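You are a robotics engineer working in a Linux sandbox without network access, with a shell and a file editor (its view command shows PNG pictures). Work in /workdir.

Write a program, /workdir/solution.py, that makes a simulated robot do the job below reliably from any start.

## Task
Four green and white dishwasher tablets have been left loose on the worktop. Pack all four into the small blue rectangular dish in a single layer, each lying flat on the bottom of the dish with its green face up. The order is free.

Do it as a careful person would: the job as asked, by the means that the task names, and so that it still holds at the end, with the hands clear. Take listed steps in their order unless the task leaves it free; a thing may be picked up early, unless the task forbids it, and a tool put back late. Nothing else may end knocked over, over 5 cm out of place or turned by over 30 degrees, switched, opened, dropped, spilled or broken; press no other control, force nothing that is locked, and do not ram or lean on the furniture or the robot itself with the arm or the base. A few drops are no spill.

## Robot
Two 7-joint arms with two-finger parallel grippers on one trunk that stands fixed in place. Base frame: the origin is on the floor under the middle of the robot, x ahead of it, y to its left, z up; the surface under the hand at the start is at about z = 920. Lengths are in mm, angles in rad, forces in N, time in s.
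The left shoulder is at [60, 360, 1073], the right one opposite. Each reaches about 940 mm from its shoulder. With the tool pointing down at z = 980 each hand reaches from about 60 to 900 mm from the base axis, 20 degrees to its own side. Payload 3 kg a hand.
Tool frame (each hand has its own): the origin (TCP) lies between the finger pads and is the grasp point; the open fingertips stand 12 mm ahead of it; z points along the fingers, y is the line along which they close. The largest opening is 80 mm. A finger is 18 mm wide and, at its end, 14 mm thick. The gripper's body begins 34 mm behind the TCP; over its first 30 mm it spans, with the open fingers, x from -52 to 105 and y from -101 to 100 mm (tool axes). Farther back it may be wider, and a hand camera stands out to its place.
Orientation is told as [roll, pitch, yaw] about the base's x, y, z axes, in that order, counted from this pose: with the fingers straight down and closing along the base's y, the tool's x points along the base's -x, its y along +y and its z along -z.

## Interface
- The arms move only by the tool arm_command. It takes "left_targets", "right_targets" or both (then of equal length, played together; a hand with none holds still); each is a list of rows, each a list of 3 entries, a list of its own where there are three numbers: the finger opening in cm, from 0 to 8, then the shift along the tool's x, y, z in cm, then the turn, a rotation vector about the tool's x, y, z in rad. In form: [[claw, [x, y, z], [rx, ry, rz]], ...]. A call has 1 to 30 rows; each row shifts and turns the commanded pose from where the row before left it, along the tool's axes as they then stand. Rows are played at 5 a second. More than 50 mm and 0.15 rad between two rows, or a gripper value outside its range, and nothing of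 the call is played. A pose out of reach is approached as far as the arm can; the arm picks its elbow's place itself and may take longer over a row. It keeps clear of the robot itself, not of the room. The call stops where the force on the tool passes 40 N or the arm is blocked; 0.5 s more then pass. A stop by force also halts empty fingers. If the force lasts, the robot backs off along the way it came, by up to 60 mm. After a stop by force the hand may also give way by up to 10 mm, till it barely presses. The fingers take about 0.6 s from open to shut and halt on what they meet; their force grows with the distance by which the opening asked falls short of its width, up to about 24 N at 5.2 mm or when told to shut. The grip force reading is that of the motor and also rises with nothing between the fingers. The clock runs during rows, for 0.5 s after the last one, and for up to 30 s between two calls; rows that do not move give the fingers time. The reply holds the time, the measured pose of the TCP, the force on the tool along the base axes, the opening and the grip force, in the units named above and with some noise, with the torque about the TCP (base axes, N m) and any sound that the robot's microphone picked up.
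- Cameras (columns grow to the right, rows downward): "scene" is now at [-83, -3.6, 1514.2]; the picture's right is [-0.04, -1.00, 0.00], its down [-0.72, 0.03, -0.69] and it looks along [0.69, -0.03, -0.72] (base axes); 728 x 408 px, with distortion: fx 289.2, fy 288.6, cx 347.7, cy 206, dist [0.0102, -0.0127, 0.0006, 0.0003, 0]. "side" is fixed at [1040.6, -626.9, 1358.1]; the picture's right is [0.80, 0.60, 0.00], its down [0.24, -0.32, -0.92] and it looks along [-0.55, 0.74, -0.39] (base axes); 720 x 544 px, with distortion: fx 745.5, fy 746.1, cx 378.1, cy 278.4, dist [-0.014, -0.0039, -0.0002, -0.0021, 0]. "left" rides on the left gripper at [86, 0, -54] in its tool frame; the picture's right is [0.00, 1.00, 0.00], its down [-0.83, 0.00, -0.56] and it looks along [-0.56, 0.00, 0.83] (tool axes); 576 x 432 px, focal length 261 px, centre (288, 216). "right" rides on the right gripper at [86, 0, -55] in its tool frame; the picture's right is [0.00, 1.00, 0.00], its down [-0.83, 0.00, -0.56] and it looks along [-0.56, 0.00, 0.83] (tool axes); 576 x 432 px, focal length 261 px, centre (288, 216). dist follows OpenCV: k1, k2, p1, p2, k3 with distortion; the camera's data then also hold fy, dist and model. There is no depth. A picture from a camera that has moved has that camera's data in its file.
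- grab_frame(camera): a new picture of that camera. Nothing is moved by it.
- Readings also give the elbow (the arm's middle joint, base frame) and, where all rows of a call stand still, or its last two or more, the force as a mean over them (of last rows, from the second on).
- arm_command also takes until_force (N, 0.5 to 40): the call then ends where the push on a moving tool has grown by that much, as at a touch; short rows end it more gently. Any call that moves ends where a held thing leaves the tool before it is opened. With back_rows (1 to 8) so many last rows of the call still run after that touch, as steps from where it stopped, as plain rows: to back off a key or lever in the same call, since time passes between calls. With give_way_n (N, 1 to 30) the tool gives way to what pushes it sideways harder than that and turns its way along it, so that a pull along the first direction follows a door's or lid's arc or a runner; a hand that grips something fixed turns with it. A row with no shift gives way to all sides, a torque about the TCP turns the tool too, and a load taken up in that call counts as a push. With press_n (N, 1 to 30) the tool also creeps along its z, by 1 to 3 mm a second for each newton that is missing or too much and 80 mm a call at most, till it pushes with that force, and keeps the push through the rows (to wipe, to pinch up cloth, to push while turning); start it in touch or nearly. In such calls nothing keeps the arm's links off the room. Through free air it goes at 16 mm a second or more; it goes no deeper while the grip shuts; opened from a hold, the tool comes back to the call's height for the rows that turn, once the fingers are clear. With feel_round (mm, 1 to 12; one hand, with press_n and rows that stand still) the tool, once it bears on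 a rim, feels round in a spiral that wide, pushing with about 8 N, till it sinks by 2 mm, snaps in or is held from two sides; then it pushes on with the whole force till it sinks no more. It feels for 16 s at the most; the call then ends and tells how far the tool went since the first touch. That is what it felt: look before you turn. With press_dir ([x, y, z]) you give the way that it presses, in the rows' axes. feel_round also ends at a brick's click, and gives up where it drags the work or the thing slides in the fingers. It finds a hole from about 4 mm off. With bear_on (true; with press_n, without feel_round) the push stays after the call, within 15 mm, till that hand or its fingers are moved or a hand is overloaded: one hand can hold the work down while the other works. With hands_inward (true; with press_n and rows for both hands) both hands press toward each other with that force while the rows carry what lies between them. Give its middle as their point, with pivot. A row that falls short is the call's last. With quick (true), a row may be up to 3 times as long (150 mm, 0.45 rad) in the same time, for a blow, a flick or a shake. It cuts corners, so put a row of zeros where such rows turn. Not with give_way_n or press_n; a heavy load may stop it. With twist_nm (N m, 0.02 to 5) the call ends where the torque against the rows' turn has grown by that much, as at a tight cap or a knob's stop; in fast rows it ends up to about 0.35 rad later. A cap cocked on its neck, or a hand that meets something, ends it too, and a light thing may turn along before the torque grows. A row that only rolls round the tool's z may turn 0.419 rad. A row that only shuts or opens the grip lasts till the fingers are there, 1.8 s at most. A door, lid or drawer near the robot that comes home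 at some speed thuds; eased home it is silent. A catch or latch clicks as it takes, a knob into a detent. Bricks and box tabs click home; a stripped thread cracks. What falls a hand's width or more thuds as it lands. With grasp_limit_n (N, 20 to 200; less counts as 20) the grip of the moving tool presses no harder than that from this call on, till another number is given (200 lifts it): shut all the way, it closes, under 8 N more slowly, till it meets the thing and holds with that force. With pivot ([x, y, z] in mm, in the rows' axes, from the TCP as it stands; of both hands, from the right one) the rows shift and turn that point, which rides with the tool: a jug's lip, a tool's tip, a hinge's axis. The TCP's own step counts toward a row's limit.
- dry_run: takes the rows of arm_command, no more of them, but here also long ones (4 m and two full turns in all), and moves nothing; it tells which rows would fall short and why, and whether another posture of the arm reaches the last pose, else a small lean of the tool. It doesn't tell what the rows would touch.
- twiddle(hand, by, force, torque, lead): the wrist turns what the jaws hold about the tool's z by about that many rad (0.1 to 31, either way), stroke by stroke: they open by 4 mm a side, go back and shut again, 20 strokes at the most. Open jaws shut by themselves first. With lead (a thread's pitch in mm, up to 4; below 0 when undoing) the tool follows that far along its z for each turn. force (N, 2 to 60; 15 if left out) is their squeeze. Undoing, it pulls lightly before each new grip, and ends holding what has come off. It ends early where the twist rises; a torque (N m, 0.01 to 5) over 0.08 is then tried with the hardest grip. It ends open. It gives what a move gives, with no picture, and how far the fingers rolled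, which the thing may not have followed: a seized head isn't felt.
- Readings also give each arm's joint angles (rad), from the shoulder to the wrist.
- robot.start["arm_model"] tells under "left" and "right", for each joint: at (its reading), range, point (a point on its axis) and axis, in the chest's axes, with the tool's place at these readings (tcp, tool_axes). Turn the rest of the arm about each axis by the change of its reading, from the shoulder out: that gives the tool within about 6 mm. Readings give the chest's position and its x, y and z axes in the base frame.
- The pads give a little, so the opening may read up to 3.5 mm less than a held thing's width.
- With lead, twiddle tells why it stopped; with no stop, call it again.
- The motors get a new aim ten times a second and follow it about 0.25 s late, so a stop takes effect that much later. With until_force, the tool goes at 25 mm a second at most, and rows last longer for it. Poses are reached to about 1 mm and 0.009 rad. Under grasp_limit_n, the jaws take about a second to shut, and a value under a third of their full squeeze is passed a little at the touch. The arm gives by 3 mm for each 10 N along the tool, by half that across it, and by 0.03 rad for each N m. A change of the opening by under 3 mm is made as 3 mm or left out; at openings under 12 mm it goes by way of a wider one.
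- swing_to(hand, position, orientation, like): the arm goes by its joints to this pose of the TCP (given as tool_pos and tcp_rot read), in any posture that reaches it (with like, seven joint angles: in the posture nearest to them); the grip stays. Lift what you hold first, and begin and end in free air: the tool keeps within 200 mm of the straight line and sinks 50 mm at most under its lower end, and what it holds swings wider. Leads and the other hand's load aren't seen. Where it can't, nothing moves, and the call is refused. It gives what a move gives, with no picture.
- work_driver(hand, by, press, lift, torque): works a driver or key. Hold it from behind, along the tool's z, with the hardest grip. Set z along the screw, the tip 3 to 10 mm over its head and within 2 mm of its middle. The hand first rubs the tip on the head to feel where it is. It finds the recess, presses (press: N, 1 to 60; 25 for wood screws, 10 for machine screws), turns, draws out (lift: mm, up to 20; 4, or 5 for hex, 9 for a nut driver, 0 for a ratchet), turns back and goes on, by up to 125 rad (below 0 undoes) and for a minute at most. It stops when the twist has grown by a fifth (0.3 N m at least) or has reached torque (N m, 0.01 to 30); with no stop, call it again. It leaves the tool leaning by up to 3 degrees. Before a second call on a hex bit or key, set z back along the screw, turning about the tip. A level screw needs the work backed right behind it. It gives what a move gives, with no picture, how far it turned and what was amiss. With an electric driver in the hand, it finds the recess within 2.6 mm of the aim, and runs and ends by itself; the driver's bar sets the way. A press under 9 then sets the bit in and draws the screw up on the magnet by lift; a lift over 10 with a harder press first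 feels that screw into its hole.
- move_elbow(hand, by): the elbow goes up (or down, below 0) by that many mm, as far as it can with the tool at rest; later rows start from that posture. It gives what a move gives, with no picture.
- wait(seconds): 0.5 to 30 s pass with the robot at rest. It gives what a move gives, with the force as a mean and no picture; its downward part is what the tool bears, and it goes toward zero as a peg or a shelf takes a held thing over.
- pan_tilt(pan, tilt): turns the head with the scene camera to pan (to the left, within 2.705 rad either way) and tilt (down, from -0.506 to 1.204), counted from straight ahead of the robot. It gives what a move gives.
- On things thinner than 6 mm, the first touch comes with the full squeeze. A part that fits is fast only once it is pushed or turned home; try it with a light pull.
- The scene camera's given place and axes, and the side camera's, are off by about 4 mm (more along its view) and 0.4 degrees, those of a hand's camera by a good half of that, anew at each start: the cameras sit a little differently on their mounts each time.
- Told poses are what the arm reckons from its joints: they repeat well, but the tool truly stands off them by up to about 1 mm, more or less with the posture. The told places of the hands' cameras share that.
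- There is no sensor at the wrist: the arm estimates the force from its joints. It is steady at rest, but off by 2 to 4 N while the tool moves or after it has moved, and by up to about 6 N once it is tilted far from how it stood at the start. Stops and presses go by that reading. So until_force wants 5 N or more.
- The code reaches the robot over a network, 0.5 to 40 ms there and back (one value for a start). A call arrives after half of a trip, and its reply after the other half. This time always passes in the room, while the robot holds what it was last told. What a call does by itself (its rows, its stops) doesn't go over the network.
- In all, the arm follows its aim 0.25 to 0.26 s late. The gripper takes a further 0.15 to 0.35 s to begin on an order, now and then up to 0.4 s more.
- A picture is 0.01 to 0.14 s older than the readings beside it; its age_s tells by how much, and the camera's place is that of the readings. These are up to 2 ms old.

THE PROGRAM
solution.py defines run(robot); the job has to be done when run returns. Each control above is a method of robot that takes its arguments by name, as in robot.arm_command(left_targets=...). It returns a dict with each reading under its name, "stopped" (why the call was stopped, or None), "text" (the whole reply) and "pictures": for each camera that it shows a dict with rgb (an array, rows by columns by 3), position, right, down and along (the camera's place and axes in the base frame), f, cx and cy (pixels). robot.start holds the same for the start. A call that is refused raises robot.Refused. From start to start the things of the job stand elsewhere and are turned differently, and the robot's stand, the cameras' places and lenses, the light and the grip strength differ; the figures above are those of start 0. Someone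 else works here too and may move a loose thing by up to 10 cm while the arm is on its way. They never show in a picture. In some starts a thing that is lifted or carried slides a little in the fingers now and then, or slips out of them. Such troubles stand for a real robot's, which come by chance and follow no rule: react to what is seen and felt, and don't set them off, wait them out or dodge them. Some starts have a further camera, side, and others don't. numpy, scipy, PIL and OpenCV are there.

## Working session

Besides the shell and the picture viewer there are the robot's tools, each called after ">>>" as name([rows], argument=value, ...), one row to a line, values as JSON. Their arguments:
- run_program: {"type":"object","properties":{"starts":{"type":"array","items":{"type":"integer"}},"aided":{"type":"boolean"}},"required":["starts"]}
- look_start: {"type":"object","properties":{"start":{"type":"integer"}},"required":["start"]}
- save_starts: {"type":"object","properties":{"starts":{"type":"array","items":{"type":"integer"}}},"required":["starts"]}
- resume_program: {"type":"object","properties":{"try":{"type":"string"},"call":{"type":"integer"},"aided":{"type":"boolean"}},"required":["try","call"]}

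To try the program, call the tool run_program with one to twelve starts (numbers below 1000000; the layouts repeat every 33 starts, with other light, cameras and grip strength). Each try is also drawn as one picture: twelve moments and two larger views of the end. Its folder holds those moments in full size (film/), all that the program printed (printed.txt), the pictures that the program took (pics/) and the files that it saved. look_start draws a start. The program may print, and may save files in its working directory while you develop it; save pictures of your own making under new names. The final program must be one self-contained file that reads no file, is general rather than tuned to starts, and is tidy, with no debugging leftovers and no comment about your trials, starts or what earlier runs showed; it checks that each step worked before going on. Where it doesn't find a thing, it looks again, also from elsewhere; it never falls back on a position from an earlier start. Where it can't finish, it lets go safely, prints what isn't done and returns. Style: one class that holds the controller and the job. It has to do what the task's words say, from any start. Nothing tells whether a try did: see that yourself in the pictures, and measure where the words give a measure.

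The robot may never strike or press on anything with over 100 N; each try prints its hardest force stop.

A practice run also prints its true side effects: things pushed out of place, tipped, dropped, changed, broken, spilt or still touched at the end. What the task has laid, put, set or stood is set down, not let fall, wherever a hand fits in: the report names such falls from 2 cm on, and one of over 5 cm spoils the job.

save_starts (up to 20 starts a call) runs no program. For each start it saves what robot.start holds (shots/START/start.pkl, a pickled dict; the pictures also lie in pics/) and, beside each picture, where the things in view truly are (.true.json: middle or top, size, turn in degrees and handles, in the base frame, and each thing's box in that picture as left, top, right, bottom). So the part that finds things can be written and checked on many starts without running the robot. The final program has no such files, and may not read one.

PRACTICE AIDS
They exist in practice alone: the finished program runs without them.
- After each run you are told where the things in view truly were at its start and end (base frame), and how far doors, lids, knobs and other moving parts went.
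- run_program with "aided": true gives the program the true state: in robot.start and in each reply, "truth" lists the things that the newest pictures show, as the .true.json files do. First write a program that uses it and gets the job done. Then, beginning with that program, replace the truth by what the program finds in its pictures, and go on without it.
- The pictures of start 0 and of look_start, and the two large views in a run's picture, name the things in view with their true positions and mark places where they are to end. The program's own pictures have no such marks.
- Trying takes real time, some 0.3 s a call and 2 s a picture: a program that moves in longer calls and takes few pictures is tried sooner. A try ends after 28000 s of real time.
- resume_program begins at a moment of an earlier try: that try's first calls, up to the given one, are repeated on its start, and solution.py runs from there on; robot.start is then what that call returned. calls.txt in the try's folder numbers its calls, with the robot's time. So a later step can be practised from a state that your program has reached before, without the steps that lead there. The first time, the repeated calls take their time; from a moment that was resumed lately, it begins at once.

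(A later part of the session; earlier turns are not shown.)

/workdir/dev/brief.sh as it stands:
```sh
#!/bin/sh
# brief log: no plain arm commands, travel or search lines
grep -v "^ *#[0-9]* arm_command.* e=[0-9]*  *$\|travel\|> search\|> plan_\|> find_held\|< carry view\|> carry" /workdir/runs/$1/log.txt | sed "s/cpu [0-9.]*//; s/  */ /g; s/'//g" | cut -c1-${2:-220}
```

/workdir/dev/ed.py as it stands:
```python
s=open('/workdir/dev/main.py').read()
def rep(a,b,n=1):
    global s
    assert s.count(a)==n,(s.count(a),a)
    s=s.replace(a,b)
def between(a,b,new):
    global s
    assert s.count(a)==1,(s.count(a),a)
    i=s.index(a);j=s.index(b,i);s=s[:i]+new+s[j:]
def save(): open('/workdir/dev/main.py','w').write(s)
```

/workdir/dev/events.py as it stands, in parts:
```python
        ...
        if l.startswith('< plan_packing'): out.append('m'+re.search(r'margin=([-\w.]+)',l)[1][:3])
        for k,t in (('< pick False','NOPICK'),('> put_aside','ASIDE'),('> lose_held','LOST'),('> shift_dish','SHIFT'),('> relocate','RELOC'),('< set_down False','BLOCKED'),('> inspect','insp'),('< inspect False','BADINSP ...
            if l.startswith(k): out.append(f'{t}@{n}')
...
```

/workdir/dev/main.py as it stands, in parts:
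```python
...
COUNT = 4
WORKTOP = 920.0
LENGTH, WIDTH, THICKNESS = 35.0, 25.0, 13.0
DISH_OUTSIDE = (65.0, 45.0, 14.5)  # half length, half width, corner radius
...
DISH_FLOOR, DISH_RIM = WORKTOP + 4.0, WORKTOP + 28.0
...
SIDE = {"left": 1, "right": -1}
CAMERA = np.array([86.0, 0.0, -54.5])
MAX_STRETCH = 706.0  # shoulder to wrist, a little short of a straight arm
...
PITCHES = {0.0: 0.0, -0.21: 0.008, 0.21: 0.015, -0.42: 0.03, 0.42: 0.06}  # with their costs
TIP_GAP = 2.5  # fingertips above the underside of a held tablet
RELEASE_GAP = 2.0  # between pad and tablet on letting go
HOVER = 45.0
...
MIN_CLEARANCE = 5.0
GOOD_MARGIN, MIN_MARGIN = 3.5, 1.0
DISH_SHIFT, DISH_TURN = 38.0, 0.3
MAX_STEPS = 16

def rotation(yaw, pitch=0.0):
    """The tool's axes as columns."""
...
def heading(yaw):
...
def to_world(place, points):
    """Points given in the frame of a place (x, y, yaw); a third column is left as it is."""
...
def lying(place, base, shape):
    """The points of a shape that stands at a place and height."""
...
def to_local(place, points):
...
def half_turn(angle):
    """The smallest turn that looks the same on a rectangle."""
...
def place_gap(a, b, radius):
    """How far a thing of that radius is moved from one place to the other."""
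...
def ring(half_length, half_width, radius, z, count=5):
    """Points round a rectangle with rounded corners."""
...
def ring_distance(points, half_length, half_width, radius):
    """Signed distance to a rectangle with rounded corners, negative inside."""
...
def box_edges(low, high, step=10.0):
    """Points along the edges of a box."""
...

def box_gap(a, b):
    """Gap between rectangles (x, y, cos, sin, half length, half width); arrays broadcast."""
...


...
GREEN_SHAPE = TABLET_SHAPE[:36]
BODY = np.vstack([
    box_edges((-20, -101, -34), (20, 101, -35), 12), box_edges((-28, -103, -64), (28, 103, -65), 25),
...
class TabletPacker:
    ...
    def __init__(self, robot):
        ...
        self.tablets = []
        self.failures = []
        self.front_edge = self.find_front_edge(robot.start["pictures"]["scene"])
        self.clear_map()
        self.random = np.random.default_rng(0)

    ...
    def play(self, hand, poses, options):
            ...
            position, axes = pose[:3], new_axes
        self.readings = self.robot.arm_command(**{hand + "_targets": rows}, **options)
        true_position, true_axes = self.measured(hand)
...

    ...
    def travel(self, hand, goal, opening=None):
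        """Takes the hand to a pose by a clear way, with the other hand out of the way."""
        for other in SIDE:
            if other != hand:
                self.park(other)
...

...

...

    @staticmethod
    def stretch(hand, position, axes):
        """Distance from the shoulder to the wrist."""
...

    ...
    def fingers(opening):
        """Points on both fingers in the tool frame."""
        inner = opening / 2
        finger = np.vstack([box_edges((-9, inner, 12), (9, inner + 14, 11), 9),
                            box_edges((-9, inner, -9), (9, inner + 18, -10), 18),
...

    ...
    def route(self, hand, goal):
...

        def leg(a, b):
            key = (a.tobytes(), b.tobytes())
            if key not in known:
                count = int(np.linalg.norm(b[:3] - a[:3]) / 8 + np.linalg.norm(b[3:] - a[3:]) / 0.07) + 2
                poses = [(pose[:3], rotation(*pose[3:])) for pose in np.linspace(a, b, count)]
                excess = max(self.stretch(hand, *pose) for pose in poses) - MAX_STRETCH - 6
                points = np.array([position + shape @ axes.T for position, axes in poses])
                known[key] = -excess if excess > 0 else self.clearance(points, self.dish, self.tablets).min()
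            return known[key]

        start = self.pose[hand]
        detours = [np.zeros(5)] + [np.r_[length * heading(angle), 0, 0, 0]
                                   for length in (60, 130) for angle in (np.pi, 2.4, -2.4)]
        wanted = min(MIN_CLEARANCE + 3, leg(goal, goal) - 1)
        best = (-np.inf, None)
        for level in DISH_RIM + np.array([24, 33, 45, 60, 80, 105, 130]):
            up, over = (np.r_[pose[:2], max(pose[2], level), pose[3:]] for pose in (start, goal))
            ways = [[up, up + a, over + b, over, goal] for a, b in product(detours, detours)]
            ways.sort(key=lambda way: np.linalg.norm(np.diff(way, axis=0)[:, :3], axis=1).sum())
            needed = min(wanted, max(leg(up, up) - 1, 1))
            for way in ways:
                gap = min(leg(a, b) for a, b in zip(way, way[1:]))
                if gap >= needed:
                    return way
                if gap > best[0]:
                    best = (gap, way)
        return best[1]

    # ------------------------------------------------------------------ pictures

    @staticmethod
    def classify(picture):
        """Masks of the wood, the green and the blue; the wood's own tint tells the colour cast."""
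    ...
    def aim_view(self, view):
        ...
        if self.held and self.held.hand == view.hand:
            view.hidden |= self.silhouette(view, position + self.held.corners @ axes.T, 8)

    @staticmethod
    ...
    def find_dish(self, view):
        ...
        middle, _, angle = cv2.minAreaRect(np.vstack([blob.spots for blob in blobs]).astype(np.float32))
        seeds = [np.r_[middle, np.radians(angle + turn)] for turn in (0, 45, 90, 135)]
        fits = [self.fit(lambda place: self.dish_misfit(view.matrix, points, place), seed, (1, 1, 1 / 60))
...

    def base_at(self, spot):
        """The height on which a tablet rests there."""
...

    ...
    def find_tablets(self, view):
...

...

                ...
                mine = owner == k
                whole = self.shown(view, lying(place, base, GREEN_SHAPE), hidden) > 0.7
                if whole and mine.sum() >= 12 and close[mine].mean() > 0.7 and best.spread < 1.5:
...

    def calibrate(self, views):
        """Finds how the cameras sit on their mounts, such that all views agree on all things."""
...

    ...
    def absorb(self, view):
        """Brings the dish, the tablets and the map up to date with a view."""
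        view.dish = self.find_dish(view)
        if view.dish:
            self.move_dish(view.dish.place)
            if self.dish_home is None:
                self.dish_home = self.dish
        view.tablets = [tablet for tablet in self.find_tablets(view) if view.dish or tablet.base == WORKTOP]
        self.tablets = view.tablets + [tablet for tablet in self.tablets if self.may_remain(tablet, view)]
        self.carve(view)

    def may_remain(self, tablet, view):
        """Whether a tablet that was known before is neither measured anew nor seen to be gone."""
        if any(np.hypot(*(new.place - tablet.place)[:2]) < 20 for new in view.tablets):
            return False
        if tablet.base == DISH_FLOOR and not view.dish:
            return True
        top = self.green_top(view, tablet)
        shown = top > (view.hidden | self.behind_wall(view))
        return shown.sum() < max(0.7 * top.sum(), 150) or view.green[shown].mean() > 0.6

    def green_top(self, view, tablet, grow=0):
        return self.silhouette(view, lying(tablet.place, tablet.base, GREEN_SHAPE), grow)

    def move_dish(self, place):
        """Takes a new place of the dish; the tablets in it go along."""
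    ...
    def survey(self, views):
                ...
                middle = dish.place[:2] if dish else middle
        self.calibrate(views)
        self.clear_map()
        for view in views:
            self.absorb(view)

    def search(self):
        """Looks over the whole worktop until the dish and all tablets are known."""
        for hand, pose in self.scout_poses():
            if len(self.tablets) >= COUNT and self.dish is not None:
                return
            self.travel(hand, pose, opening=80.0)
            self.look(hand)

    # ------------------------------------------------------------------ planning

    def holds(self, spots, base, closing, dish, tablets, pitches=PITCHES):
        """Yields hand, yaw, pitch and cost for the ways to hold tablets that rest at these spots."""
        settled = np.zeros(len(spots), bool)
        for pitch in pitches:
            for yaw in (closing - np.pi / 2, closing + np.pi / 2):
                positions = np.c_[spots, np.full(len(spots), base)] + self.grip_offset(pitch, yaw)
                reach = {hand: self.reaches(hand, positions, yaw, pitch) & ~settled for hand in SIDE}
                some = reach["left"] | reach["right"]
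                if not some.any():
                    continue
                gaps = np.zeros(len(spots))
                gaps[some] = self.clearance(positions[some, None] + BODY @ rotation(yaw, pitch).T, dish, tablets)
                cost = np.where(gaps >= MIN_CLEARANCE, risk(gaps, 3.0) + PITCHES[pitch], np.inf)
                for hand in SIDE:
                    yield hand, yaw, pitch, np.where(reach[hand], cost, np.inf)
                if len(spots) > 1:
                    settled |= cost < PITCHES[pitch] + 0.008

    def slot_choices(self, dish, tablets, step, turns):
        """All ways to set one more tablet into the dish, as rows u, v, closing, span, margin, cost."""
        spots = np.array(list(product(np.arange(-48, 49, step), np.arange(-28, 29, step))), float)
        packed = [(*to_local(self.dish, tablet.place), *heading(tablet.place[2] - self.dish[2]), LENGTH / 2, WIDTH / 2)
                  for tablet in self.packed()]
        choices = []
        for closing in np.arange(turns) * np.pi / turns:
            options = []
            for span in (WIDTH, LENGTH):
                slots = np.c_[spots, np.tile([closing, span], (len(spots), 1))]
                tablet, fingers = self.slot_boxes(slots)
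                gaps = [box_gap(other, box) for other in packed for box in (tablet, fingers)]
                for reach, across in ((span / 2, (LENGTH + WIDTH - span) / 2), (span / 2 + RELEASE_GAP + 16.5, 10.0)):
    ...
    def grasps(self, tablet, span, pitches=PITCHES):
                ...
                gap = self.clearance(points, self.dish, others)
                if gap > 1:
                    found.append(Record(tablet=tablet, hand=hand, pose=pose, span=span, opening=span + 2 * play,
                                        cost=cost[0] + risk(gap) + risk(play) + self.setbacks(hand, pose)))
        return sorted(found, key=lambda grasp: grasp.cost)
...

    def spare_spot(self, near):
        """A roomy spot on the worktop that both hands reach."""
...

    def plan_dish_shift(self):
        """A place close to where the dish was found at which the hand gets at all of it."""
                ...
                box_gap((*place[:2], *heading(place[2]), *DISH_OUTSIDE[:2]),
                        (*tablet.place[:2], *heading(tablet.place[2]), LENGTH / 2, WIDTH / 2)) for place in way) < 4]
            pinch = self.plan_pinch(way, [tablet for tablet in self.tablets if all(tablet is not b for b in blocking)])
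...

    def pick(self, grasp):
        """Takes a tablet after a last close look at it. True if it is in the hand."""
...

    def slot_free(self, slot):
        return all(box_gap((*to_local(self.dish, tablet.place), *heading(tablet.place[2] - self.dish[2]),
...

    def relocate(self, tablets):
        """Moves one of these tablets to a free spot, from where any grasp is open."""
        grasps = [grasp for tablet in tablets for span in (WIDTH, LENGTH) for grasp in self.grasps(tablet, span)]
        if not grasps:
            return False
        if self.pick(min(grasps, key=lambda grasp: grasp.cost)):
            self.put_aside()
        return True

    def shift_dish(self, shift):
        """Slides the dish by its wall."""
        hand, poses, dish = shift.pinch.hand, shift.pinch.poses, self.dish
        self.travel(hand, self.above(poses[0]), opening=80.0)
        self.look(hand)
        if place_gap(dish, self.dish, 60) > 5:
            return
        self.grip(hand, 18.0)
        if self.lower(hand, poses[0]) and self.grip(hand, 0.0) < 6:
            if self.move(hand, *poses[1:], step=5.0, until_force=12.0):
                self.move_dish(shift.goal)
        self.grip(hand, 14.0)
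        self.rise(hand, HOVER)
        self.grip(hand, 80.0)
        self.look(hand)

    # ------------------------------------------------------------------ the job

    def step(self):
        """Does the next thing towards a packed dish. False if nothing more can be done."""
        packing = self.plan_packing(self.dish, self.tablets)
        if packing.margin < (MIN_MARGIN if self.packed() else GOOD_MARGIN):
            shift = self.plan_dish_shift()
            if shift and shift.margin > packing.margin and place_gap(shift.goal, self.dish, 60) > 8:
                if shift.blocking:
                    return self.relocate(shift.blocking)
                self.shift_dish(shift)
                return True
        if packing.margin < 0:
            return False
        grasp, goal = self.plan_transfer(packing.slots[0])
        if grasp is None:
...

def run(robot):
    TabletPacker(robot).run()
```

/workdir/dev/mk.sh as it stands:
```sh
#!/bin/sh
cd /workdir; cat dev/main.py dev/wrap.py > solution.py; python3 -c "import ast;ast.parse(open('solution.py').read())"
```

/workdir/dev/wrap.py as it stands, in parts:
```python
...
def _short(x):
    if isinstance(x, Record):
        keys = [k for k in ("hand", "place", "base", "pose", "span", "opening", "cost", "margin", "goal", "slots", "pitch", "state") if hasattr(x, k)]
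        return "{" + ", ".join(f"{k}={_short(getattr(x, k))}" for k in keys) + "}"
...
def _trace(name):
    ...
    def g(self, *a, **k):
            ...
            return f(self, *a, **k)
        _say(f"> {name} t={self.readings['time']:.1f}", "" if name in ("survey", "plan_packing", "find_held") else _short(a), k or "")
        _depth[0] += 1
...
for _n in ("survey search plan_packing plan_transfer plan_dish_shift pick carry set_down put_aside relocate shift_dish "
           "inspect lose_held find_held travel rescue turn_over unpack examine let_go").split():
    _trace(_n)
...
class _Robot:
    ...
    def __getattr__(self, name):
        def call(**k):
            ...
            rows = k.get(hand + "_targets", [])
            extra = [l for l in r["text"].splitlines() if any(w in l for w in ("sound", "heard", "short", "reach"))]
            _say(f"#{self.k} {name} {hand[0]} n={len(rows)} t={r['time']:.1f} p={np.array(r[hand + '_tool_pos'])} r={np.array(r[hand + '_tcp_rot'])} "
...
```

View /tmp/a.png

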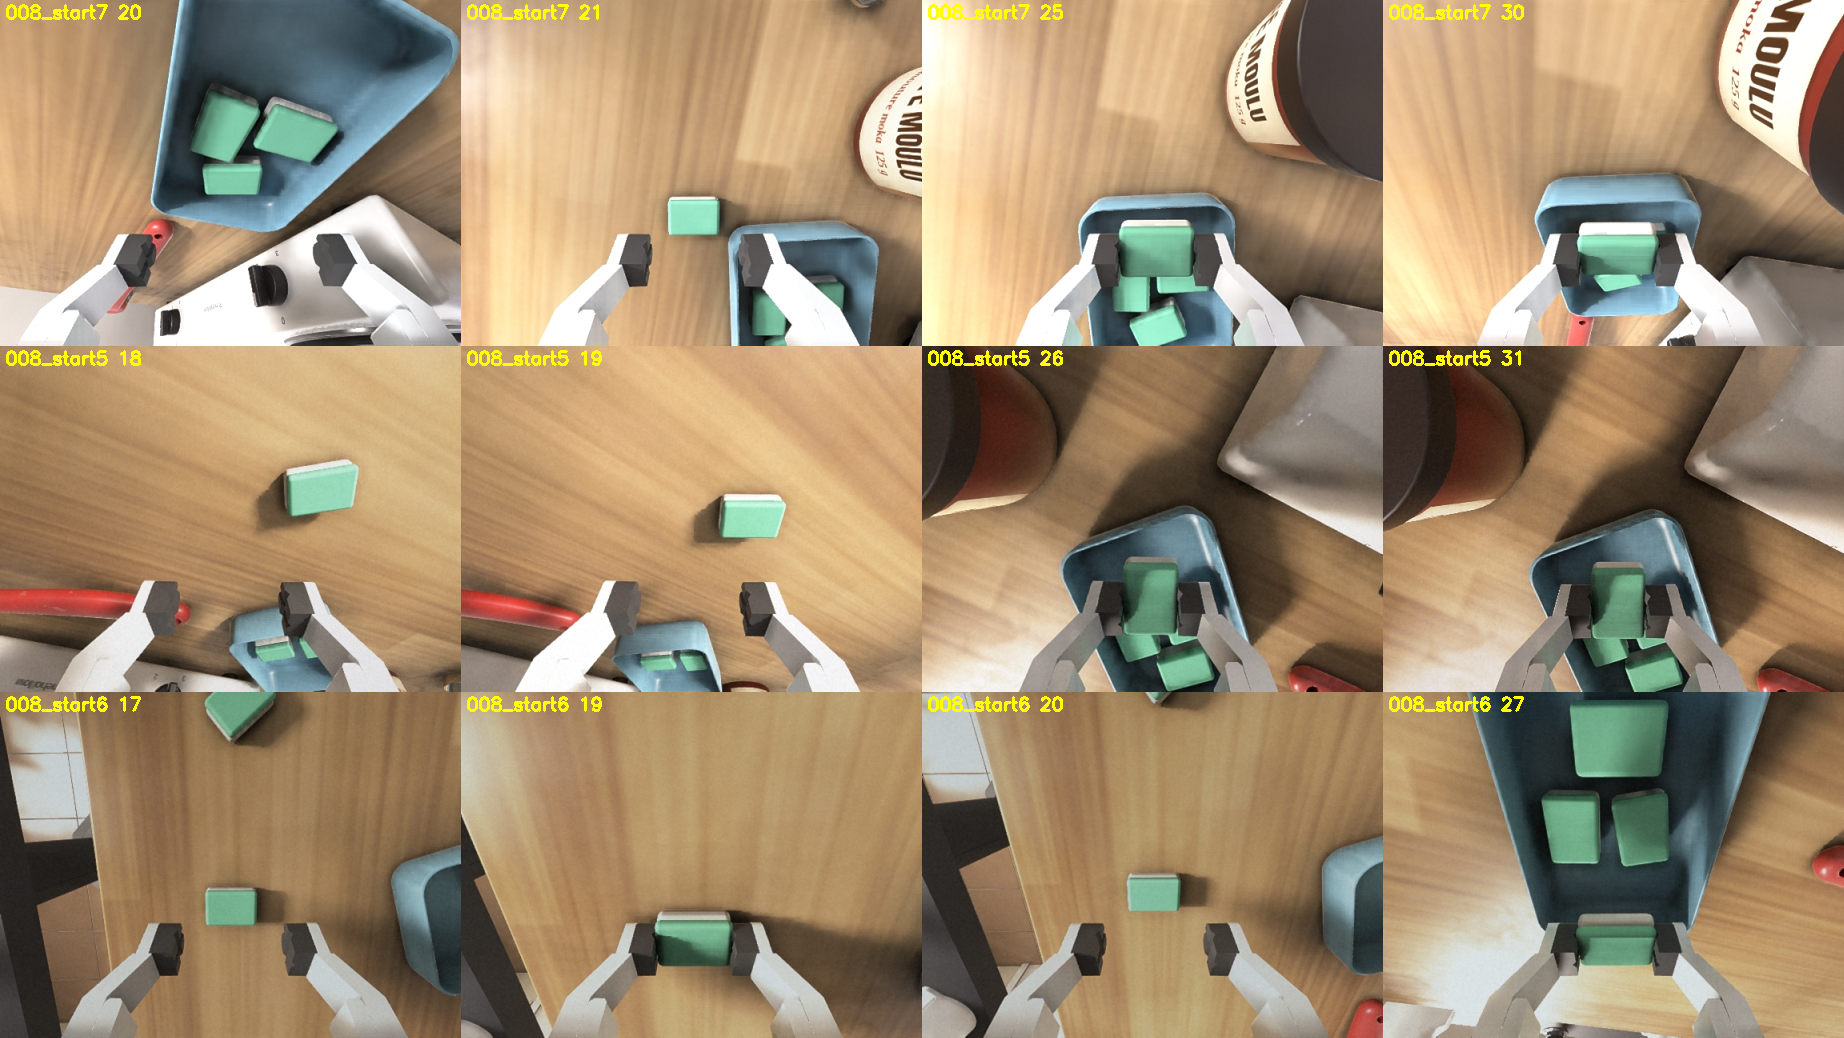

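```bash
cd /workdir; cp dev/main.py dev/main_v1.py; python3 - <<'EOF'
exec(open('/workdir/dev/ed.py').read())

# ---- constants and shapes
rep("TIP_GAP = 2.5 ","ROLL_PITCHES = (0.5, 0.35, 0.2, 0.0, -0.2, -0.4, -0.6, -0.75)  # for righting a tablet\nTIP_GAP = 2.5 ")
rep("LENGTH, WIDTH, THICKNESS = 35.0, 25.0, 13.0","LENGTH, WIDTH, THICKNESS = SIZE = np.array([35.0, 25.0, 13.0])")
rep("MAX_STEPS = 16","MAX_SLIDE = 9.0  # of a tablet in the fingers\nMAX_STEPS = 24")
rep('''def box_gap(a, b):''','''def tablet_surface(step):
    """Patches that cover a tablet: their middles (from its own), and their normals scaled by their areas."""
    counts = np.ceil(SIZE / step).astype(int)
    cells = np.array(list(product(*map(range, counts))))
    middles, normals = [], []
    for axis, sign in product(range(3), (-1, 1)):
        face = (cells[cells[:, axis] == 0] + 0.5) / counts - 0.5
        face[:, axis] = sign / 2
        middles.append(face * SIZE)
        normals.append(np.tile(sign * np.eye(3)[axis] * SIZE.prod() / SIZE[axis] / len(face), (len(face), 1)))
    return np.vstack(middles), np.vstack(normals)


def box_gap(a, b):''')
rep("BODY = np.vstack([","BLOCK = box_edges(-SIZE / 2, SIZE / 2, 7.0)\nBODY = np.vstack([")
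rep('''        self.failures = []
''','''        self.failures = []
        self.last_touch = None
        self.hand = "left"
''')
rep('''        """Takes the hand to a pose by a clear way, with the other hand out of the way."""
''','''        """Takes the hand to a pose by a clear way, with the other hand out of the way."""
        self.hand = hand
''')
rep('''        self.readings = self.robot.arm_command(''','''        self.readings = self.robot.arm_command(''')
between("        inner = opening / 2\n","    @staticmethod\n    def grip_offset",'''        levels = np.array([12.0, 8, 4, 0, -4, -8, -12, -17, -22, -28, -34])
        thicknesses = np.interp(-levels, (-12, 9, 26), (14, 18, 27))
        widths = np.interp(-levels, (9, 26), (9, 11))
        finger = np.array([(side * width, opening / 2 + share * thickness, z)
                           for z, thickness, width in zip(levels, thicknesses, widths)
                           for side, share in ((-1, 0), (-1, 0.5), (-1, 1), (0, 1), (1, 1), (1, 0.5), (1, 0))])
        return np.vstack([finger, finger * [1, -1, 1]])

''')

# ---- route
between("        def leg(a, b):","    # ------------------------------------------------------------------ pictures",'''        def leg(a, b):
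            """The least clearance on a straight stretch, and the sum of its risks."""
            key = (a.tobytes(), b.tobytes())
            if key not in known:
                count = int(np.linalg.norm(b[:3] - a[:3]) / 8 + np.linalg.norm(b[3:] - a[3:]) / 0.07) + 2
                poses = [(pose[:3], rotation(*pose[3:])) for pose in np.linspace(a, b, count)]
                excess = max(self.stretch(hand, *pose) for pose in poses) - MAX_STRETCH - 6
                if excess > 0:
                    known[key] = (-excess, 100 + excess)
                else:
                    points = np.array([position + shape @ axes.T for position, axes in poses])
                    gaps = self.clearance(points, self.dish, self.tablets)
                    known[key] = (gaps.min(), risk(gaps, 3.0).sum())
            return known[key]

        start = self.pose[hand]
        detours = [np.zeros(5)] + [np.r_[length * heading(angle), 0, 0, 0]
                                   for length in (60, 130) for angle in (np.pi, 2.4, -2.4)]
        tried = []
        for level in DISH_RIM + np.array([24, 33, 45, 60, 80, 105, 130]):
            up, over = (np.r_[pose[:2], max(pose[2], level), pose[3:]] for pose in (start, goal))
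            ways = [[up, up + a, over + b, over, goal] for a, b in product(detours, detours)]
            ways.sort(key=lambda way: np.linalg.norm(np.diff(way, axis=0)[:, :3], axis=1).sum())
            needed = np.clip(min(leg(up, up)[0], leg(goal, goal)[0]) - 1, 3, MIN_CLEARANCE + 3)
            for way in ways:
                gaps, risks = zip(*(leg(a, b) for a, b in zip(way, way[1:])))
                if min(gaps) >= needed:
                    return way
                tried.append((sum(risks), way))
        return min(tried, key=lambda option: option[0])[1]

''')

# ---- pictures
rep('''            view.hidden |= self.silhouette(view, position + self.held.corners @ axes.T, 8)
''','''            corners = position + self.held.corners @ axes.T
            view.hidden |= self.silhouette(view, np.vstack([corners, corners - [0, 0, MAX_SLIDE / 2]]), 8)
''')
between("        seeds = [np.r_[middle, np.radians(angle + turn)]","    def base_at(",'''
        def misfit(place):
            return self.dish_misfit(view.matrix, points, place)

        def matches(fit):
            inside = self.silhouette(view, to_world(fit.values, DISH_SHAPE)) > view.hidden
            close = fit.errors < self.tolerance(view, main, 1.0)
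            return close.mean() > 0.6 and inside.any() and view.wood[inside].mean() < 0.08

        seeds = [np.r_[middle, np.radians(angle + turn)] for turn in (0, 45, 90, 135)]
        best = min((self.fit(misfit, seed, (1, 1, 1 / 60)) for seed in seeds + ([] if self.dish is None else [self.dish])),
                   key=lambda fit: fit.cost)
        rim = lying(best.values, DISH_RIM, box_edges((-63, -43, 0), (63, 43, 1)))
        sight = view.picture["position"] - rim.mean(0)
        whole = self.shown(view, rim, view.hidden) > 0.7 and sight[2] > 0.6 * np.linalg.norm(sight)
        if whole and best.spread < 1.5 and matches(best):
            return Record(place=best.values, points=points, base=None)
        # A part of the dish, seen from right over it, is enough to confirm a known place.
        if self.dish is not None and np.hypot(*(view.tool[0] - self.dish)[:2]) < 70:
            best = self.fit(lambda place: np.r_[misfit(place), (place - self.dish) * [0.7, 0.7, 40]], self.dish, (1, 1, 1 / 60))
            if place_gap(best.values, self.dish, 60) < 7 and matches(best):
                return Record(place=best.values, points=points, base=None)
        return None

''')
rep("whole = self.shown(view, lying(place, base, GREEN_SHAPE), hidden) > 0.7","whole = self.shown(view, lying(place, base + THICKNESS / 2, TOP_FACE), hidden) > 0.75")
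rep("BLOCK = box_edges(","TOP_FACE = tablet_surface(3.0)[0][-108:]\nBLOCK = box_edges(")
rep("TOP_FACE = tablet_surface(3.0)[0][-108:]","TOP_FACE = np.array(list(product(np.linspace(-16, 16, 9), np.linspace(-11, 11, 9), [THICKNESS])))")
rep("lying(place, base + THICKNESS / 2, TOP_FACE)","lying(place, base, TOP_FACE)")
rep('''    def calibrate(self, views):''','''    def find_stray(self, views, near):
        """Middle and axes of a tablet that lies any way up near that spot, from what the views leave unexplained."""
        votes = []
        for view in views:
            hidden = view.hidden.copy()
            for tablet in self.tablets:
                hidden |= self.silhouette(view, lying(tablet.place, tablet.base, TABLET_SHAPE), 1)
            ground = (view.wood | view.blue) > view.green
            white = np.where(ground | view.green, -1.0, 1.0)
            green = np.where(view.green, 1.0, np.where(ground, -1.0, -0.3))
            votes.append([np.where(hidden, -0.2, vote).astype(np.float32) for vote in (white, green)])

        def sample(view, picture, points):
            pixels = self.project(view.matrix, points).astype(np.float32)
            return cv2.remap(picture, pixels.reshape(len(pixels), -1, 2), None, cv2.INTER_LINEAR, borderValue=-1)

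        def score(middles, turns, surface, blur):
            """How much of the outline, from -1 to 1, the views bear out; in mm2 of tablet as well."""
            patches, normals = (np.einsum("nij,pj->npi", turns.as_matrix(), part) for part in surface)
            patches += middles[:, None]
            total = extent = 0
            for view, pictures in zip(views, votes):
                sight = view.picture["position"] - middles
                distance = np.linalg.norm(sight, axis=1)
                areas = np.maximum(np.einsum("npi,ni->np", normals, sight), 0) * (200 ** 2 / distance[:, None] ** 3)
                white, green = (sample(view, cv2.GaussianBlur(picture, (0, 0), blur), patches) for picture in pictures)
                total += (areas * np.where(surface[0][:, 2] > 1.8, green, white)).sum(1)
                extent += areas.sum(1)
            sunk = np.maximum(WORKTOP - 1 - patches[..., 2].min(1), 0)
            return total - 100 * sunk, total / extent

        spots = np.stack(np.meshgrid(*[np.arange(-90.0, 91, 3) + value for value in near], WORKTOP + np.arange(7, 40, 4)), -1)
        spots = spots.reshape(-1, 1, 3)
        spots = spots[self.clearance(spots) > 3]
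        support = np.min([sample(view, cv2.GaussianBlur(np.maximum(*pictures), (0, 0), 6), spots)[:, 0]
                          for view, pictures in zip(views, votes)], 0) if len(spots) else [-1]
        if np.max(support) < 0:
            return None
        middles = spots[self.random.choice(np.argsort(-support)[:40], 4000), 0]
        turns = Rotation.from_quat(self.random.normal(size=(4000, 4)))
        best = np.argsort(-score(middles, turns, tablet_surface(7.0), 3.0)[0])[:24]
        middles, turns, surface = middles[best], turns[best], tablet_surface(3.3)
        for jitter in np.geomspace(3.0, 0.3, 24):
            parents = np.repeat(np.arange(len(middles)), 16)
            noise = self.random.normal(0, jitter, (len(parents), 6))
            noise[::16] = 0
            middles, turns = middles[parents] + noise[:, :3], Rotation.from_rotvec(noise[:, 3:] / 14) * turns[parents]
            totals, shares = score(middles, turns, surface, 1.5)
            best = totals.reshape(-1, 16).argmax(1) + 16 * np.arange(len(parents) // 16)
            best = best[np.argsort(-totals[best])]
            middles, turns = middles[best], turns[best]
        return Record(middle=middles[0], axes=turns[0].as_matrix()) if shares[best[0]] > 0.45 else None

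    def calibrate(self, views):''')

# ---- what is where
between("        view.dish = self.find_dish(view)\n        if view.dish:","    def move_dish(",'''        view.dish = self.find_dish(view)
        if view.dish:
            if self.dish is None or place_gap(view.dish.place, self.dish, 0) > 25:
                self.dish_home = view.dish.place
            self.move_dish(view.dish.place)
        view.tablets = self.find_tablets(view)
        self.tablets = ([tablet for tablet in view.tablets if tablet.base == WORKTOP] + self.packed()
                        + [tablet for tablet in self.loose() if self.may_remain(tablet, view)])
        self.carve(view)

    def may_remain(self, tablet, view):
        """Whether a loose tablet that was known before is neither measured anew nor seen to be gone."""
        if any(np.hypot(*(new.place - tablet.place)[:2]) < 20 for new in view.tablets):
            return False
        top = self.silhouette(view, lying(tablet.place, tablet.base, TOP_FACE))
        shown = top > (view.hidden | self.behind_wall(view))
        return shown.sum() < max(0.7 * top.sum(), 150) or view.green[shown].mean() > 0.6

    def forget(self, tablet):
        self.tablets = [other for other in self.tablets if other is not tablet]

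''')
rep('''        self.calibrate(views)
        self.clear_map()
''','''        self.calibrate(views)
        self.dish = None
        self.clear_map()
''')
between("    def search(self):","    # ------------------------------------------------------------------ planning",'''    def search(self):
        """Looks over the whole worktop until the dish and all tablets are known."""
        for hand, pose in self.scout_poses():
            if len(self.tablets) >= COUNT:
                return
            self.travel(hand, pose, opening=80.0)
            self.look(hand)

    def look_down(self, spot, offsets):
        """Views of a spot from high over it; the offsets of the camera count along and across its heading."""
        options = []
        for hand, yaw in product(SIDE, np.arange(0, 2 * np.pi, np.pi / 8) + self.random.uniform(0, np.pi / 8)):
            axes = rotation(yaw, -0.42)
            positions = lying((*spot, yaw), WORKTOP + 225, np.c_[offsets, np.zeros(len(offsets))]) - axes @ CAMERA
            yaws, in_range = self.wrist_yaw(hand, positions, yaw)
            excess = max(self.stretch(hand, positions, axes).max() - MAX_STRETCH, 0)
            outline = (positions[:, None] + BODY @ axes.T) * [1, 1, 0] + [0, 0, WORKTOP + 130]
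            cost = (excess + 1000 * (not in_range.all()) + 3 * risk(self.clearance(outline), 10.0).mean()
                    + 0.3 * abs(yaws[0] - self.pose[hand][3]) + 2 * (hand != self.hand))
            options.append((cost, hand, np.c_[positions, yaws, np.full(len(yaws), -0.42)]))
        _, hand, poses = min(options, key=lambda option: option[0])
        views = []
        for pose in poses:
            self.travel(hand, pose, opening=80.0)
            views.append(self.look(hand))
        return views

    def inspect(self):
        """Looks into the dish from two sides. A tablet lies flat if both views put it at the same place."""
        for _ in range(4):
            if self.dish is None:
                self.survey([])
                continue
            before = self.dish
            views = self.look_down(self.dish[:2], ((-15, 55), (-15, -55)))
            if all(view.dish for view in views) and place_gap(before, self.dish, 60) < 10:
                first, second = ([tablet.place - [*view.dish.place[:2], 0] for tablet in view.tablets
                                  if tablet.base == DISH_FLOOR] for view in views)
                places = [np.r_[self.dish[:2] + (a + b)[:2] / 2, a[2] + half_turn(b[2] - a[2]) / 2]
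                          for a, b in product(first, second) if place_gap(a, b, 8) < 3]
                self.tablets = self.loose() + [Record(place=place, base=DISH_FLOOR) for place in places]
                return True
            if not any(view.dish for view in views):
                self.survey(views)
        return False

    def examine(self, spot):
        """A close look at a spot where a tablet may have ended. The tablet, if it is not lying as it should."""
        views = self.look_down(spot, ((-15, 70), (45, 0), (-15, -70), (-75, 0)))
        stray = self.find_stray(views, spot)
        if stray is None:
            return None
        base = self.base_at(stray.middle[:2])
        if stray.axes[2, 2] < np.cos(0.2) or abs(stray.middle[2] - base - THICKNESS / 2) > 3.5:
            return stray
        yaw = np.arctan2(stray.axes[1, 0], stray.axes[0, 0])
        self.tablets.append(Record(place=np.r_[stray.middle[:2], yaw], base=base))
        return None

''')

# ---- planning
rep('''                if gap > 1:
''','''                if gap > 1.5:
''')
rep("cost[0] + risk(gap) + risk(play)","cost[0] + risk(gap, 2.0) + risk(play)")
rep("for place in way) < 4]","for place in way) < 20]")
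rep('''    def plan_dish_shift(self):''','''    def plan_righting(self, stray):
        """The grasp of a tipped tablet that lets the hand roll it farthest towards green side up."""
        options = []
        floor = self.base_at(stray.middle[:2])
        for axis, flip, pitch, hand in product(range(3), (-1, 1), ROLL_PITCHES, SIDE):
            closing = flip * stray.axes[:, axis]
            yaw = np.arctan2(closing[1], closing[0]) - np.pi / 2
            axes = rotation(yaw, pitch)
            if abs(closing[2]) > 0.55:
                continue
            lean = np.arctan2(stray.axes[:2, 2] @ heading(yaw), stray.axes[2, 2]) if axis < 2 else 0.0
            lean = np.pi if abs(lean) > 2.9 else lean
            end_pitch = np.clip(pitch + lean, min(ROLL_PITCHES), max(ROLL_PITCHES))
            left_over = abs(pitch + lean - end_pitch) + (2.5 if axis == 2 else 0.2 * axis * (lean == np.pi))
            breadth = np.ptp(BLOCK @ stray.axes.T @ axes[:, 1])
            for shift, play in product((0.0, -6.0, 6.0), (7.0, 3.0)):
                position = stray.middle - 5 * axes[:, 2] + np.r_[shift * heading(yaw), 0]
                position[2] = max(position[2], floor + self.grip_offset(pitch, yaw)[2])
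                body = position + BODY @ axes.T
                gap = self.clearance(position + self.fingers(breadth + 2 * play) @ axes.T, self.dish, self.tablets)
                room = min(self.clearance(body, self.dish, self.tablets), body[:, 2].min() - WORKTOP)
                if gap > 1 and room >= MIN_CLEARANCE and self.reaches(hand, position, yaw, pitch):
                    pose = np.r_[position, self.wrist_yaw(hand, position, yaw)[0], pitch]
                    cost = (left_over + risk(gap, 2.0) + risk(play) + 0.03 * abs(shift) + 2 * closing[2] ** 2
                            + 0.05 * (abs(pitch) + abs(end_pitch)) + self.setbacks(hand, pose))
                    options.append(Record(hand=hand, pose=pose, span=SIZE[axis], opening=breadth + 2 * play,
                                          end_pitch=end_pitch, cost=cost))
        return min(options, key=lambda option: option.cost, default=None)

    def plan_drag(self, middle, top, tablets):
        """Hand and poses for shut fingers that draw a hemmed-in tablet, by its top, to where there is more room."""
        around = ring(27, 27, 27, top - 4, 6)
        options = []
        for angle, length in product(np.arange(0, 2 * np.pi, np.pi / 6), (14, 28)):
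            spots = middle[:2] + np.outer(np.linspace(3, 3 + length, 4), heading(angle))
            if self.base_at(spots[-1]) != self.base_at(middle[:2]):
                continue
            crowding = risk(self.clearance((around + [*spots[-1], 0])[:, None], self.dish, tablets), 6.0).mean()
            for yaw, pitch in product(np.arange(0, 2 * np.pi, np.pi / 6), (0.0, -0.21, 0.21)):
                positions = np.c_[spots, np.full(4, top - TIP_GAP)] + self.grip_offset(pitch, yaw)
                hands = [hand for hand in SIDE if self.reaches(hand, positions, yaw, pitch).all()]
                if not hands:
                    continue
                body, fingers = (positions[:, None] + shape @ rotation(yaw, pitch).T for shape in (BODY, self.fingers(0)))
                room, gap = self.clearance(body, self.dish, tablets).min(), self.clearance(fingers, self.dish).min()
                if room >= MIN_CLEARANCE and gap > 1:
                    poses = np.c_[positions, np.tile([self.wrist_yaw(hands[0], positions[0], yaw)[0], pitch], (4, 1))]
                    cost = crowding + 0.2 * risk(gap) + abs(pitch) + self.setbacks(hands[0], poses[0])
                    options.append(Record(hand=hands[0], poses=poses, cost=cost))
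        return min(options, key=lambda option: option.cost, default=None)

    def plan_dish_shift(self):''')

# ---- handling
between("    def pick(self, grasp):","    def slot_free(",'''    def seize(self, grasp, corners):
        """Comes down from the hover and shuts the fingers. True if they hold the tablet that has these corners."""
        hand = grasp.hand
        self.opening[hand] = grasp.opening
        self.last_touch = grasp.pose[:2]
        if self.lower(hand, grasp.pose) and -4.5 < self.grip(hand, grasp.span - 8) - grasp.span < 2:
            position, axes = self.measured(hand)
            self.held = Record(hand=hand, span=grasp.span, corners=(corners - position) @ axes)
            return True
        self.grip(hand, grasp.opening)
        self.move(hand, self.above(grasp.pose), step=20.0)
        self.failures.append((hand, grasp.pose))
        return False

    def pick(self, grasp):
        """Takes a tablet that lies flat, after a last close look at it. True if it is in the hand."""
        hand, known = grasp.hand, grasp.tablet
        if self.travel(hand, self.above(grasp.pose), opening=grasp.opening):
            seen = [tablet for tablet in self.look(hand).tablets if place_gap(tablet.place, known.place, 20) < 8]
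            tablet = seen[0] if seen and known.base == WORKTOP else known
            options = self.grasps(tablet, grasp.span, (grasp.pose[4],)) if seen or known.base == DISH_FLOOR else []
            for option in options:
                if option.hand == hand and abs(option.pose[3] - grasp.pose[3]) < 0.5:
                    self.forget(tablet)
                    return self.seize(option, lying(tablet.place, tablet.base + THICKNESS / 2, BLOCK))
        self.failures.append((hand, grasp.pose))
        return False

    def still_held(self):
        """Checks the grip; if the tablet has slipped out, notes where."""
        hand = self.held.hand
        if self.readings[hand + "_grip_width"] < self.held.span - 5.5:
            self.held, self.last_touch = None, self.pose[hand][:2]
        return self.held is not None

    def resting_pose(self, spot, base, yaw, pitch):
        """The pose at which the held tablet just stands on that spot."""
        corners = self.held.corners @ rotation(yaw, pitch).T
        height = max(0.2 - corners[:, 2].min(), self.grip_offset(pitch, yaw)[2] - TIP_GAP + 1)
        position = np.r_[spot - corners.mean(0)[:2], base + height]
        return np.r_[position, self.wrist_yaw(self.held.hand, position, yaw)[0], pitch]

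    def carry(self, goal):
        """Brings the held tablet over the goal and looks. The view, or None if it did not get there."""
        hand = self.held.hand
        over = np.r_[goal[:2], goal[2] + DISH_RIM + 10 - self.base_at(goal[:2]), goal[3:]]
        for _ in range(3):
            arrived = self.travel(hand, over)
            if not self.still_held():
                return None
            if arrived:
                view = self.look(hand)
                return view
        return None

    def set_down(self, goal):
        """Lowers the held tablet and lets go once it stands; lifts it again if it meets something too soon."""
        hand, start = self.held.hand, self.pose[self.held.hand]
        self.lower(hand, goal)
        if self.still_held() and self.pose[hand][2] > goal[2] + MAX_SLIDE:
            self.failures.append((hand, goal))
            self.move(hand, np.r_[goal[:2], start[2], goal[3:]], step=20.0)
            self.still_held()
        else:
            self.let_go(hand)

    def let_go(self, hand):
        if self.held:
            self.grip(hand, self.held.span + 2 * RELEASE_GAP)
        self.held, self.last_touch = None, self.pose[hand][:2]
        self.rise(hand, HOVER)

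    def put_aside(self, pitch):
        """Sets the held tablet down on a free spot of the worktop, with the hand at that pitch."""
        hand = self.held.hand
        for _ in range(4):
            goal = self.spare_pose(pitch)
            if self.carry(goal) and self.room_at(goal) > 3:
                self.set_down(goal)
            if not self.held:
                self.look(hand)
                return
            self.failures.append((hand, goal))
        self.abandon()

    def abandon(self):
        """Lowers whatever is held until it bears on something, and lets go."""
        if self.held:
            hand, pose = self.held.hand, self.pose[self.held.hand]
            self.lower(hand, np.r_[pose[:2], self.resting_pose(pose[:2], WORKTOP, *pose[3:])[2], pose[3:]])
            self.let_go(hand)

    def pack(self, grasp, slot, goal):
        """Takes one tablet into its slot, or aside if the dish is no longer where it was."""
        dish, pitch = self.dish, goal[4]
        if not self.pick(grasp):
            return

        def slot_pose():
            return self.resting_pose(to_world(self.dish, slot[:2]), DISH_FLOOR, goal[3] + self.dish[2] - dish[2], pitch)

        view = self.carry(slot_pose()) if place_gap(dish, self.dish, 60) < 8 else None
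        if view and view.dish and place_gap(dish, self.dish, 60) < 8:
            self.set_down(slot_pose())
        if self.held:
            self.failures.append((grasp.hand, goal))
            self.put_aside(pitch)

''')
between("    def slot_free(","    def shift_dish(",'''    def relocate(self, tablets):
        """Moves one of these tablets to a free spot, from where any grasp is open. False if none can be moved."""
        grasps = [grasp for tablet in tablets for span in (WIDTH, LENGTH) for grasp in self.grasps(tablet, span)]
        if grasps:
            grasp = min(grasps, key=lambda grasp: grasp.cost)
            if self.pick(grasp):
                self.put_aside(grasp.pose[4])
            return True
        for tablet in tablets:
            others = [other for other in self.tablets if other is not tablet]
            drag = self.plan_drag(tablet.place, tablet.base + THICKNESS, others)
            if drag:
                self.forget(tablet)
                self.drag(drag.hand, drag.poses)
                return True
        return False

    def drag(self, hand, poses):
        """Presses lightly on a tablet with shut fingers and draws it along."""
        self.failures.append((hand, poses[0]))
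        if self.travel(hand, self.above(poses[0], 35), opening=0.0):
            touched = not self.lower(hand, self.above(poses[0], -8))
            if touched and self.pose[hand][2] < poses[0][2] + 6:
                self.move(hand, self.pose[hand] + poses[-1] - poses[0], step=4.0, press_n=4.0)
        self.last_touch = self.pose[hand][:2]
        self.move(hand, self.above(np.r_[self.pose[hand][:2], poses[0][2:]], 35), step=20.0)

    def rescue(self, stray):
        """Takes a tablet that leans, stands or lies face down one step towards lying green side up."""
        corners = stray.middle + BLOCK @ stray.axes.T
        grasp = self.plan_righting(stray)
        if grasp:
            if self.travel(grasp.hand, self.above(grasp.pose), opening=grasp.opening) and self.seize(grasp, corners):
                self.put_aside(grasp.end_pitch)
            return True
        neighbours = [tablet for tablet in self.tablets if np.hypot(*(tablet.place - stray.middle)[:2]) < 60]
        under = stray.middle[2] > self.base_at(stray.middle[:2]) + LENGTH / 2
        drag = self.plan_drag(stray.middle, corners[:, 2].max(), self.tablets)
        if neighbours and not under and self.relocate(neighbours):
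            self.last_touch = stray.middle[:2]
        elif drag:
            self.drag(drag.hand, drag.poses)
        return bool(neighbours or drag)

''')
between("    def spare_spot(","    def plan_righting(",'''    def room_at(self, pose):
        """The clearance of the hand, and all round the held tablet, at a pose that sets it on the worktop."""
        body = pose[:3] + BODY @ rotation(*pose[3:]).T
        around = np.vstack([ring(r, r, r, WORKTOP + 8, 4) for r in (4, 20, 36)]) + [*pose[:2], 0]
        free = self.dish is None or ring_distance(to_local(self.dish, pose), *DISH_OUTSIDE) > 30
        return self.clearance(np.vstack([body, around]), self.dish, self.tablets) if free else 0.0

    def spare_pose(self, pitch):
        """A pose that sets the held tablet on a roomy spot of the worktop, in reach of both hands."""
        hand = self.held.hand
        spots = np.array(list(product(self.front_edge + np.arange(90, 300, 15), np.arange(-180, 181, 15))))
        around = np.vstack([ring(r, r, r, WORKTOP + 8, 4) for r in (4, 20, 36)] + [ring(85, 85, 85, WORKTOP + 40, 6)])
        room = self.clearance(np.c_[spots, np.zeros(len(spots))][:, None] + around, self.dish, self.tablets)
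        room = np.minimum(room, ring_distance(to_local(self.dish, spots), *DISH_OUTSIDE) - 60)
        far = np.hypot(spots[:, 0] - 60, np.abs(spots[:, 1]) + 360)
        costs = risk(room, 8.0) + np.maximum(far - 680, 0) / 200 + np.hypot(*(spots - self.pose[hand][:2]).T) / 2000
        options = []
        for k, turn in product(np.argsort(costs)[:12], np.arange(-np.pi, np.pi, np.pi / 6)):
            pose = self.resting_pose(spots[k], WORKTOP, self.pose[hand][3] + turn, pitch)
            options.append((costs[k] + 10 * (not self.reaches(hand, pose[:3], *pose[3:])) + self.setbacks(hand, pose)
                            + 3 * risk(self.room_at(pose), 4.0) + 0.02 * abs(pose[3] - self.pose[hand][3]), pose))
        return min(options, key=lambda option: option[0])[1]

''')
rep('''        self.rise(hand, HOVER)
        self.grip(hand, 80.0)
        self.look(hand)
''','''        self.rise(hand, HOVER)
''')
between("    def step(self):","def run(robot):",'''    def pack_next(self):
        """Packs one tablet, or makes the room that this needs. False if nothing can be done."""
        packing = self.plan_packing(self.dish, self.tablets)
        if packing.margin < (MIN_MARGIN if self.packed() else GOOD_MARGIN):
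            shift = self.plan_dish_shift()
            if shift and shift.margin > max(packing.margin + 1, 0) and place_gap(shift.goal, self.dish, 60) > 8:
                if shift.blocking:
                    return self.relocate(shift.blocking)
                self.shift_dish(shift)
                return True
        if packing.margin < 0:
            return self.relocate(self.packed())
        grasp, goal = self.plan_transfer(packing.slots[0])
        if grasp is None:
            return self.relocate(self.loose())
        self.pack(grasp, packing.slots[0], goal)
        return True

    def account_for_all(self):
        """Looks for missing tablets, first where one was last touched. Returns one that needs righting, if any."""
        for spot in (self.last_touch, None, self.dish[:2]):
            if len(self.tablets) >= COUNT:
                break
            if spot is None:
                self.search()
            else:
                stray = self.examine(spot)
                if stray:
                    return stray
        return None

    def work(self):
        """True once all tablets have been seen lying in the dish."""
        self.survey([self.make_view(hand, self.robot.start["pictures"][hand]) for hand in SIDE])
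        for _ in range(MAX_STEPS):
            if not self.inspect():
                return False
            stray = self.account_for_all()
            if len(self.packed()) >= COUNT:
                return True
            if not (stray and self.rescue(stray)) and not (self.loose() and self.pack_next()):
                return False
        return False

    def run(self):
        try:
            done = self.work()
        except self.robot.Refused as refusal:
            print(f"A move was refused: {refusal}")
            done = False
        self.abandon()
        for hand in SIDE:
            self.park(hand)
        if done:
            print("All four tablets lie flat in the dish, green face up.")
        elif self.dish is None:
            print("Not done: the dish was not found.")
        else:
            print(f"Not done: only {len(self.packed())} of {COUNT} tablets were seen lying flat in the dish.")


''')
rep('''            if arrived:
                view = self.look(hand)
                return view
''','''            if arrived:
                return self.look(hand)
''')
save()
w=open('dev/wrap.py').read()
w=w.replace('"inspect lose_held find_held travel rescue turn_over unpack examine let_go"','"inspect travel rescue examine abandon drag seize plan_righting plan_drag find_stray"')
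w=w.replace('"survey", "plan_packing", "find_held"','"survey", "plan_packing", "find_stray", "plan_drag", "seize"').replace('"pitch", "state"','"pitch", "end_pitch", "middle", "axes"')
w=w.replace('''            extra = [l for l''','''            T = [t for t in r.get("truth") or [] if t["name"] == "dishwasher tablet"]
            if T and 10 < r[hand + "_grip_width"] < 36.5:
                p, y = np.array(r[hand + "_tool_pos"]), r[hand + "_tcp_rot"][2]
                t = min(T, key=lambda t: np.linalg.norm(t["centre"] - p))
                _say("held", np.r_[to_local((*p[:2], y), np.array(t["centre"])), t["centre"][2] - p[2]].round(1), t.get("tilt", ""))
            extra = [l for l''')
open('dev/wrap.py','w').write(w)
EOF
sed -i 's/grep -v "^ \*#/grep -v "^ *held\\|^ *#/' dev/brief.sh; sed -i "s/('> inspect','insp'),//; s/('> lose_held','LOST')/('held thing left','LOST')/; s/('> turn_over','TURN')/('> drag','DRAG')/; s/('> let_go','LETGO')/('< seize False','NOSEIZE')/" dev/events.py
python3 -m pyflakes dev/main.py 2>/dev/null; RECAL=1 N=26 python3 dev/regress.py '008*' | cut -c1-200; dev/mk.sh
```

```text
runs/008_start5 18 ['tab err [ 4.  -2.4 -0.6]']
runs/008_start7 11 ['dish err [ 3.1 -0.7 -2.2]']
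runs/008_start7 20 ['dish miss 0.82']
runs/008_start7 25 ['dish miss 0.18']
dish 85 [0.4 0.9 0.2 0.9 1.9 0.6 1.7 2.5 1.3]
tab 218 [0.6 0.9 0.3 1.4 1.9 0.8 2.2 2.5 1.5]
```

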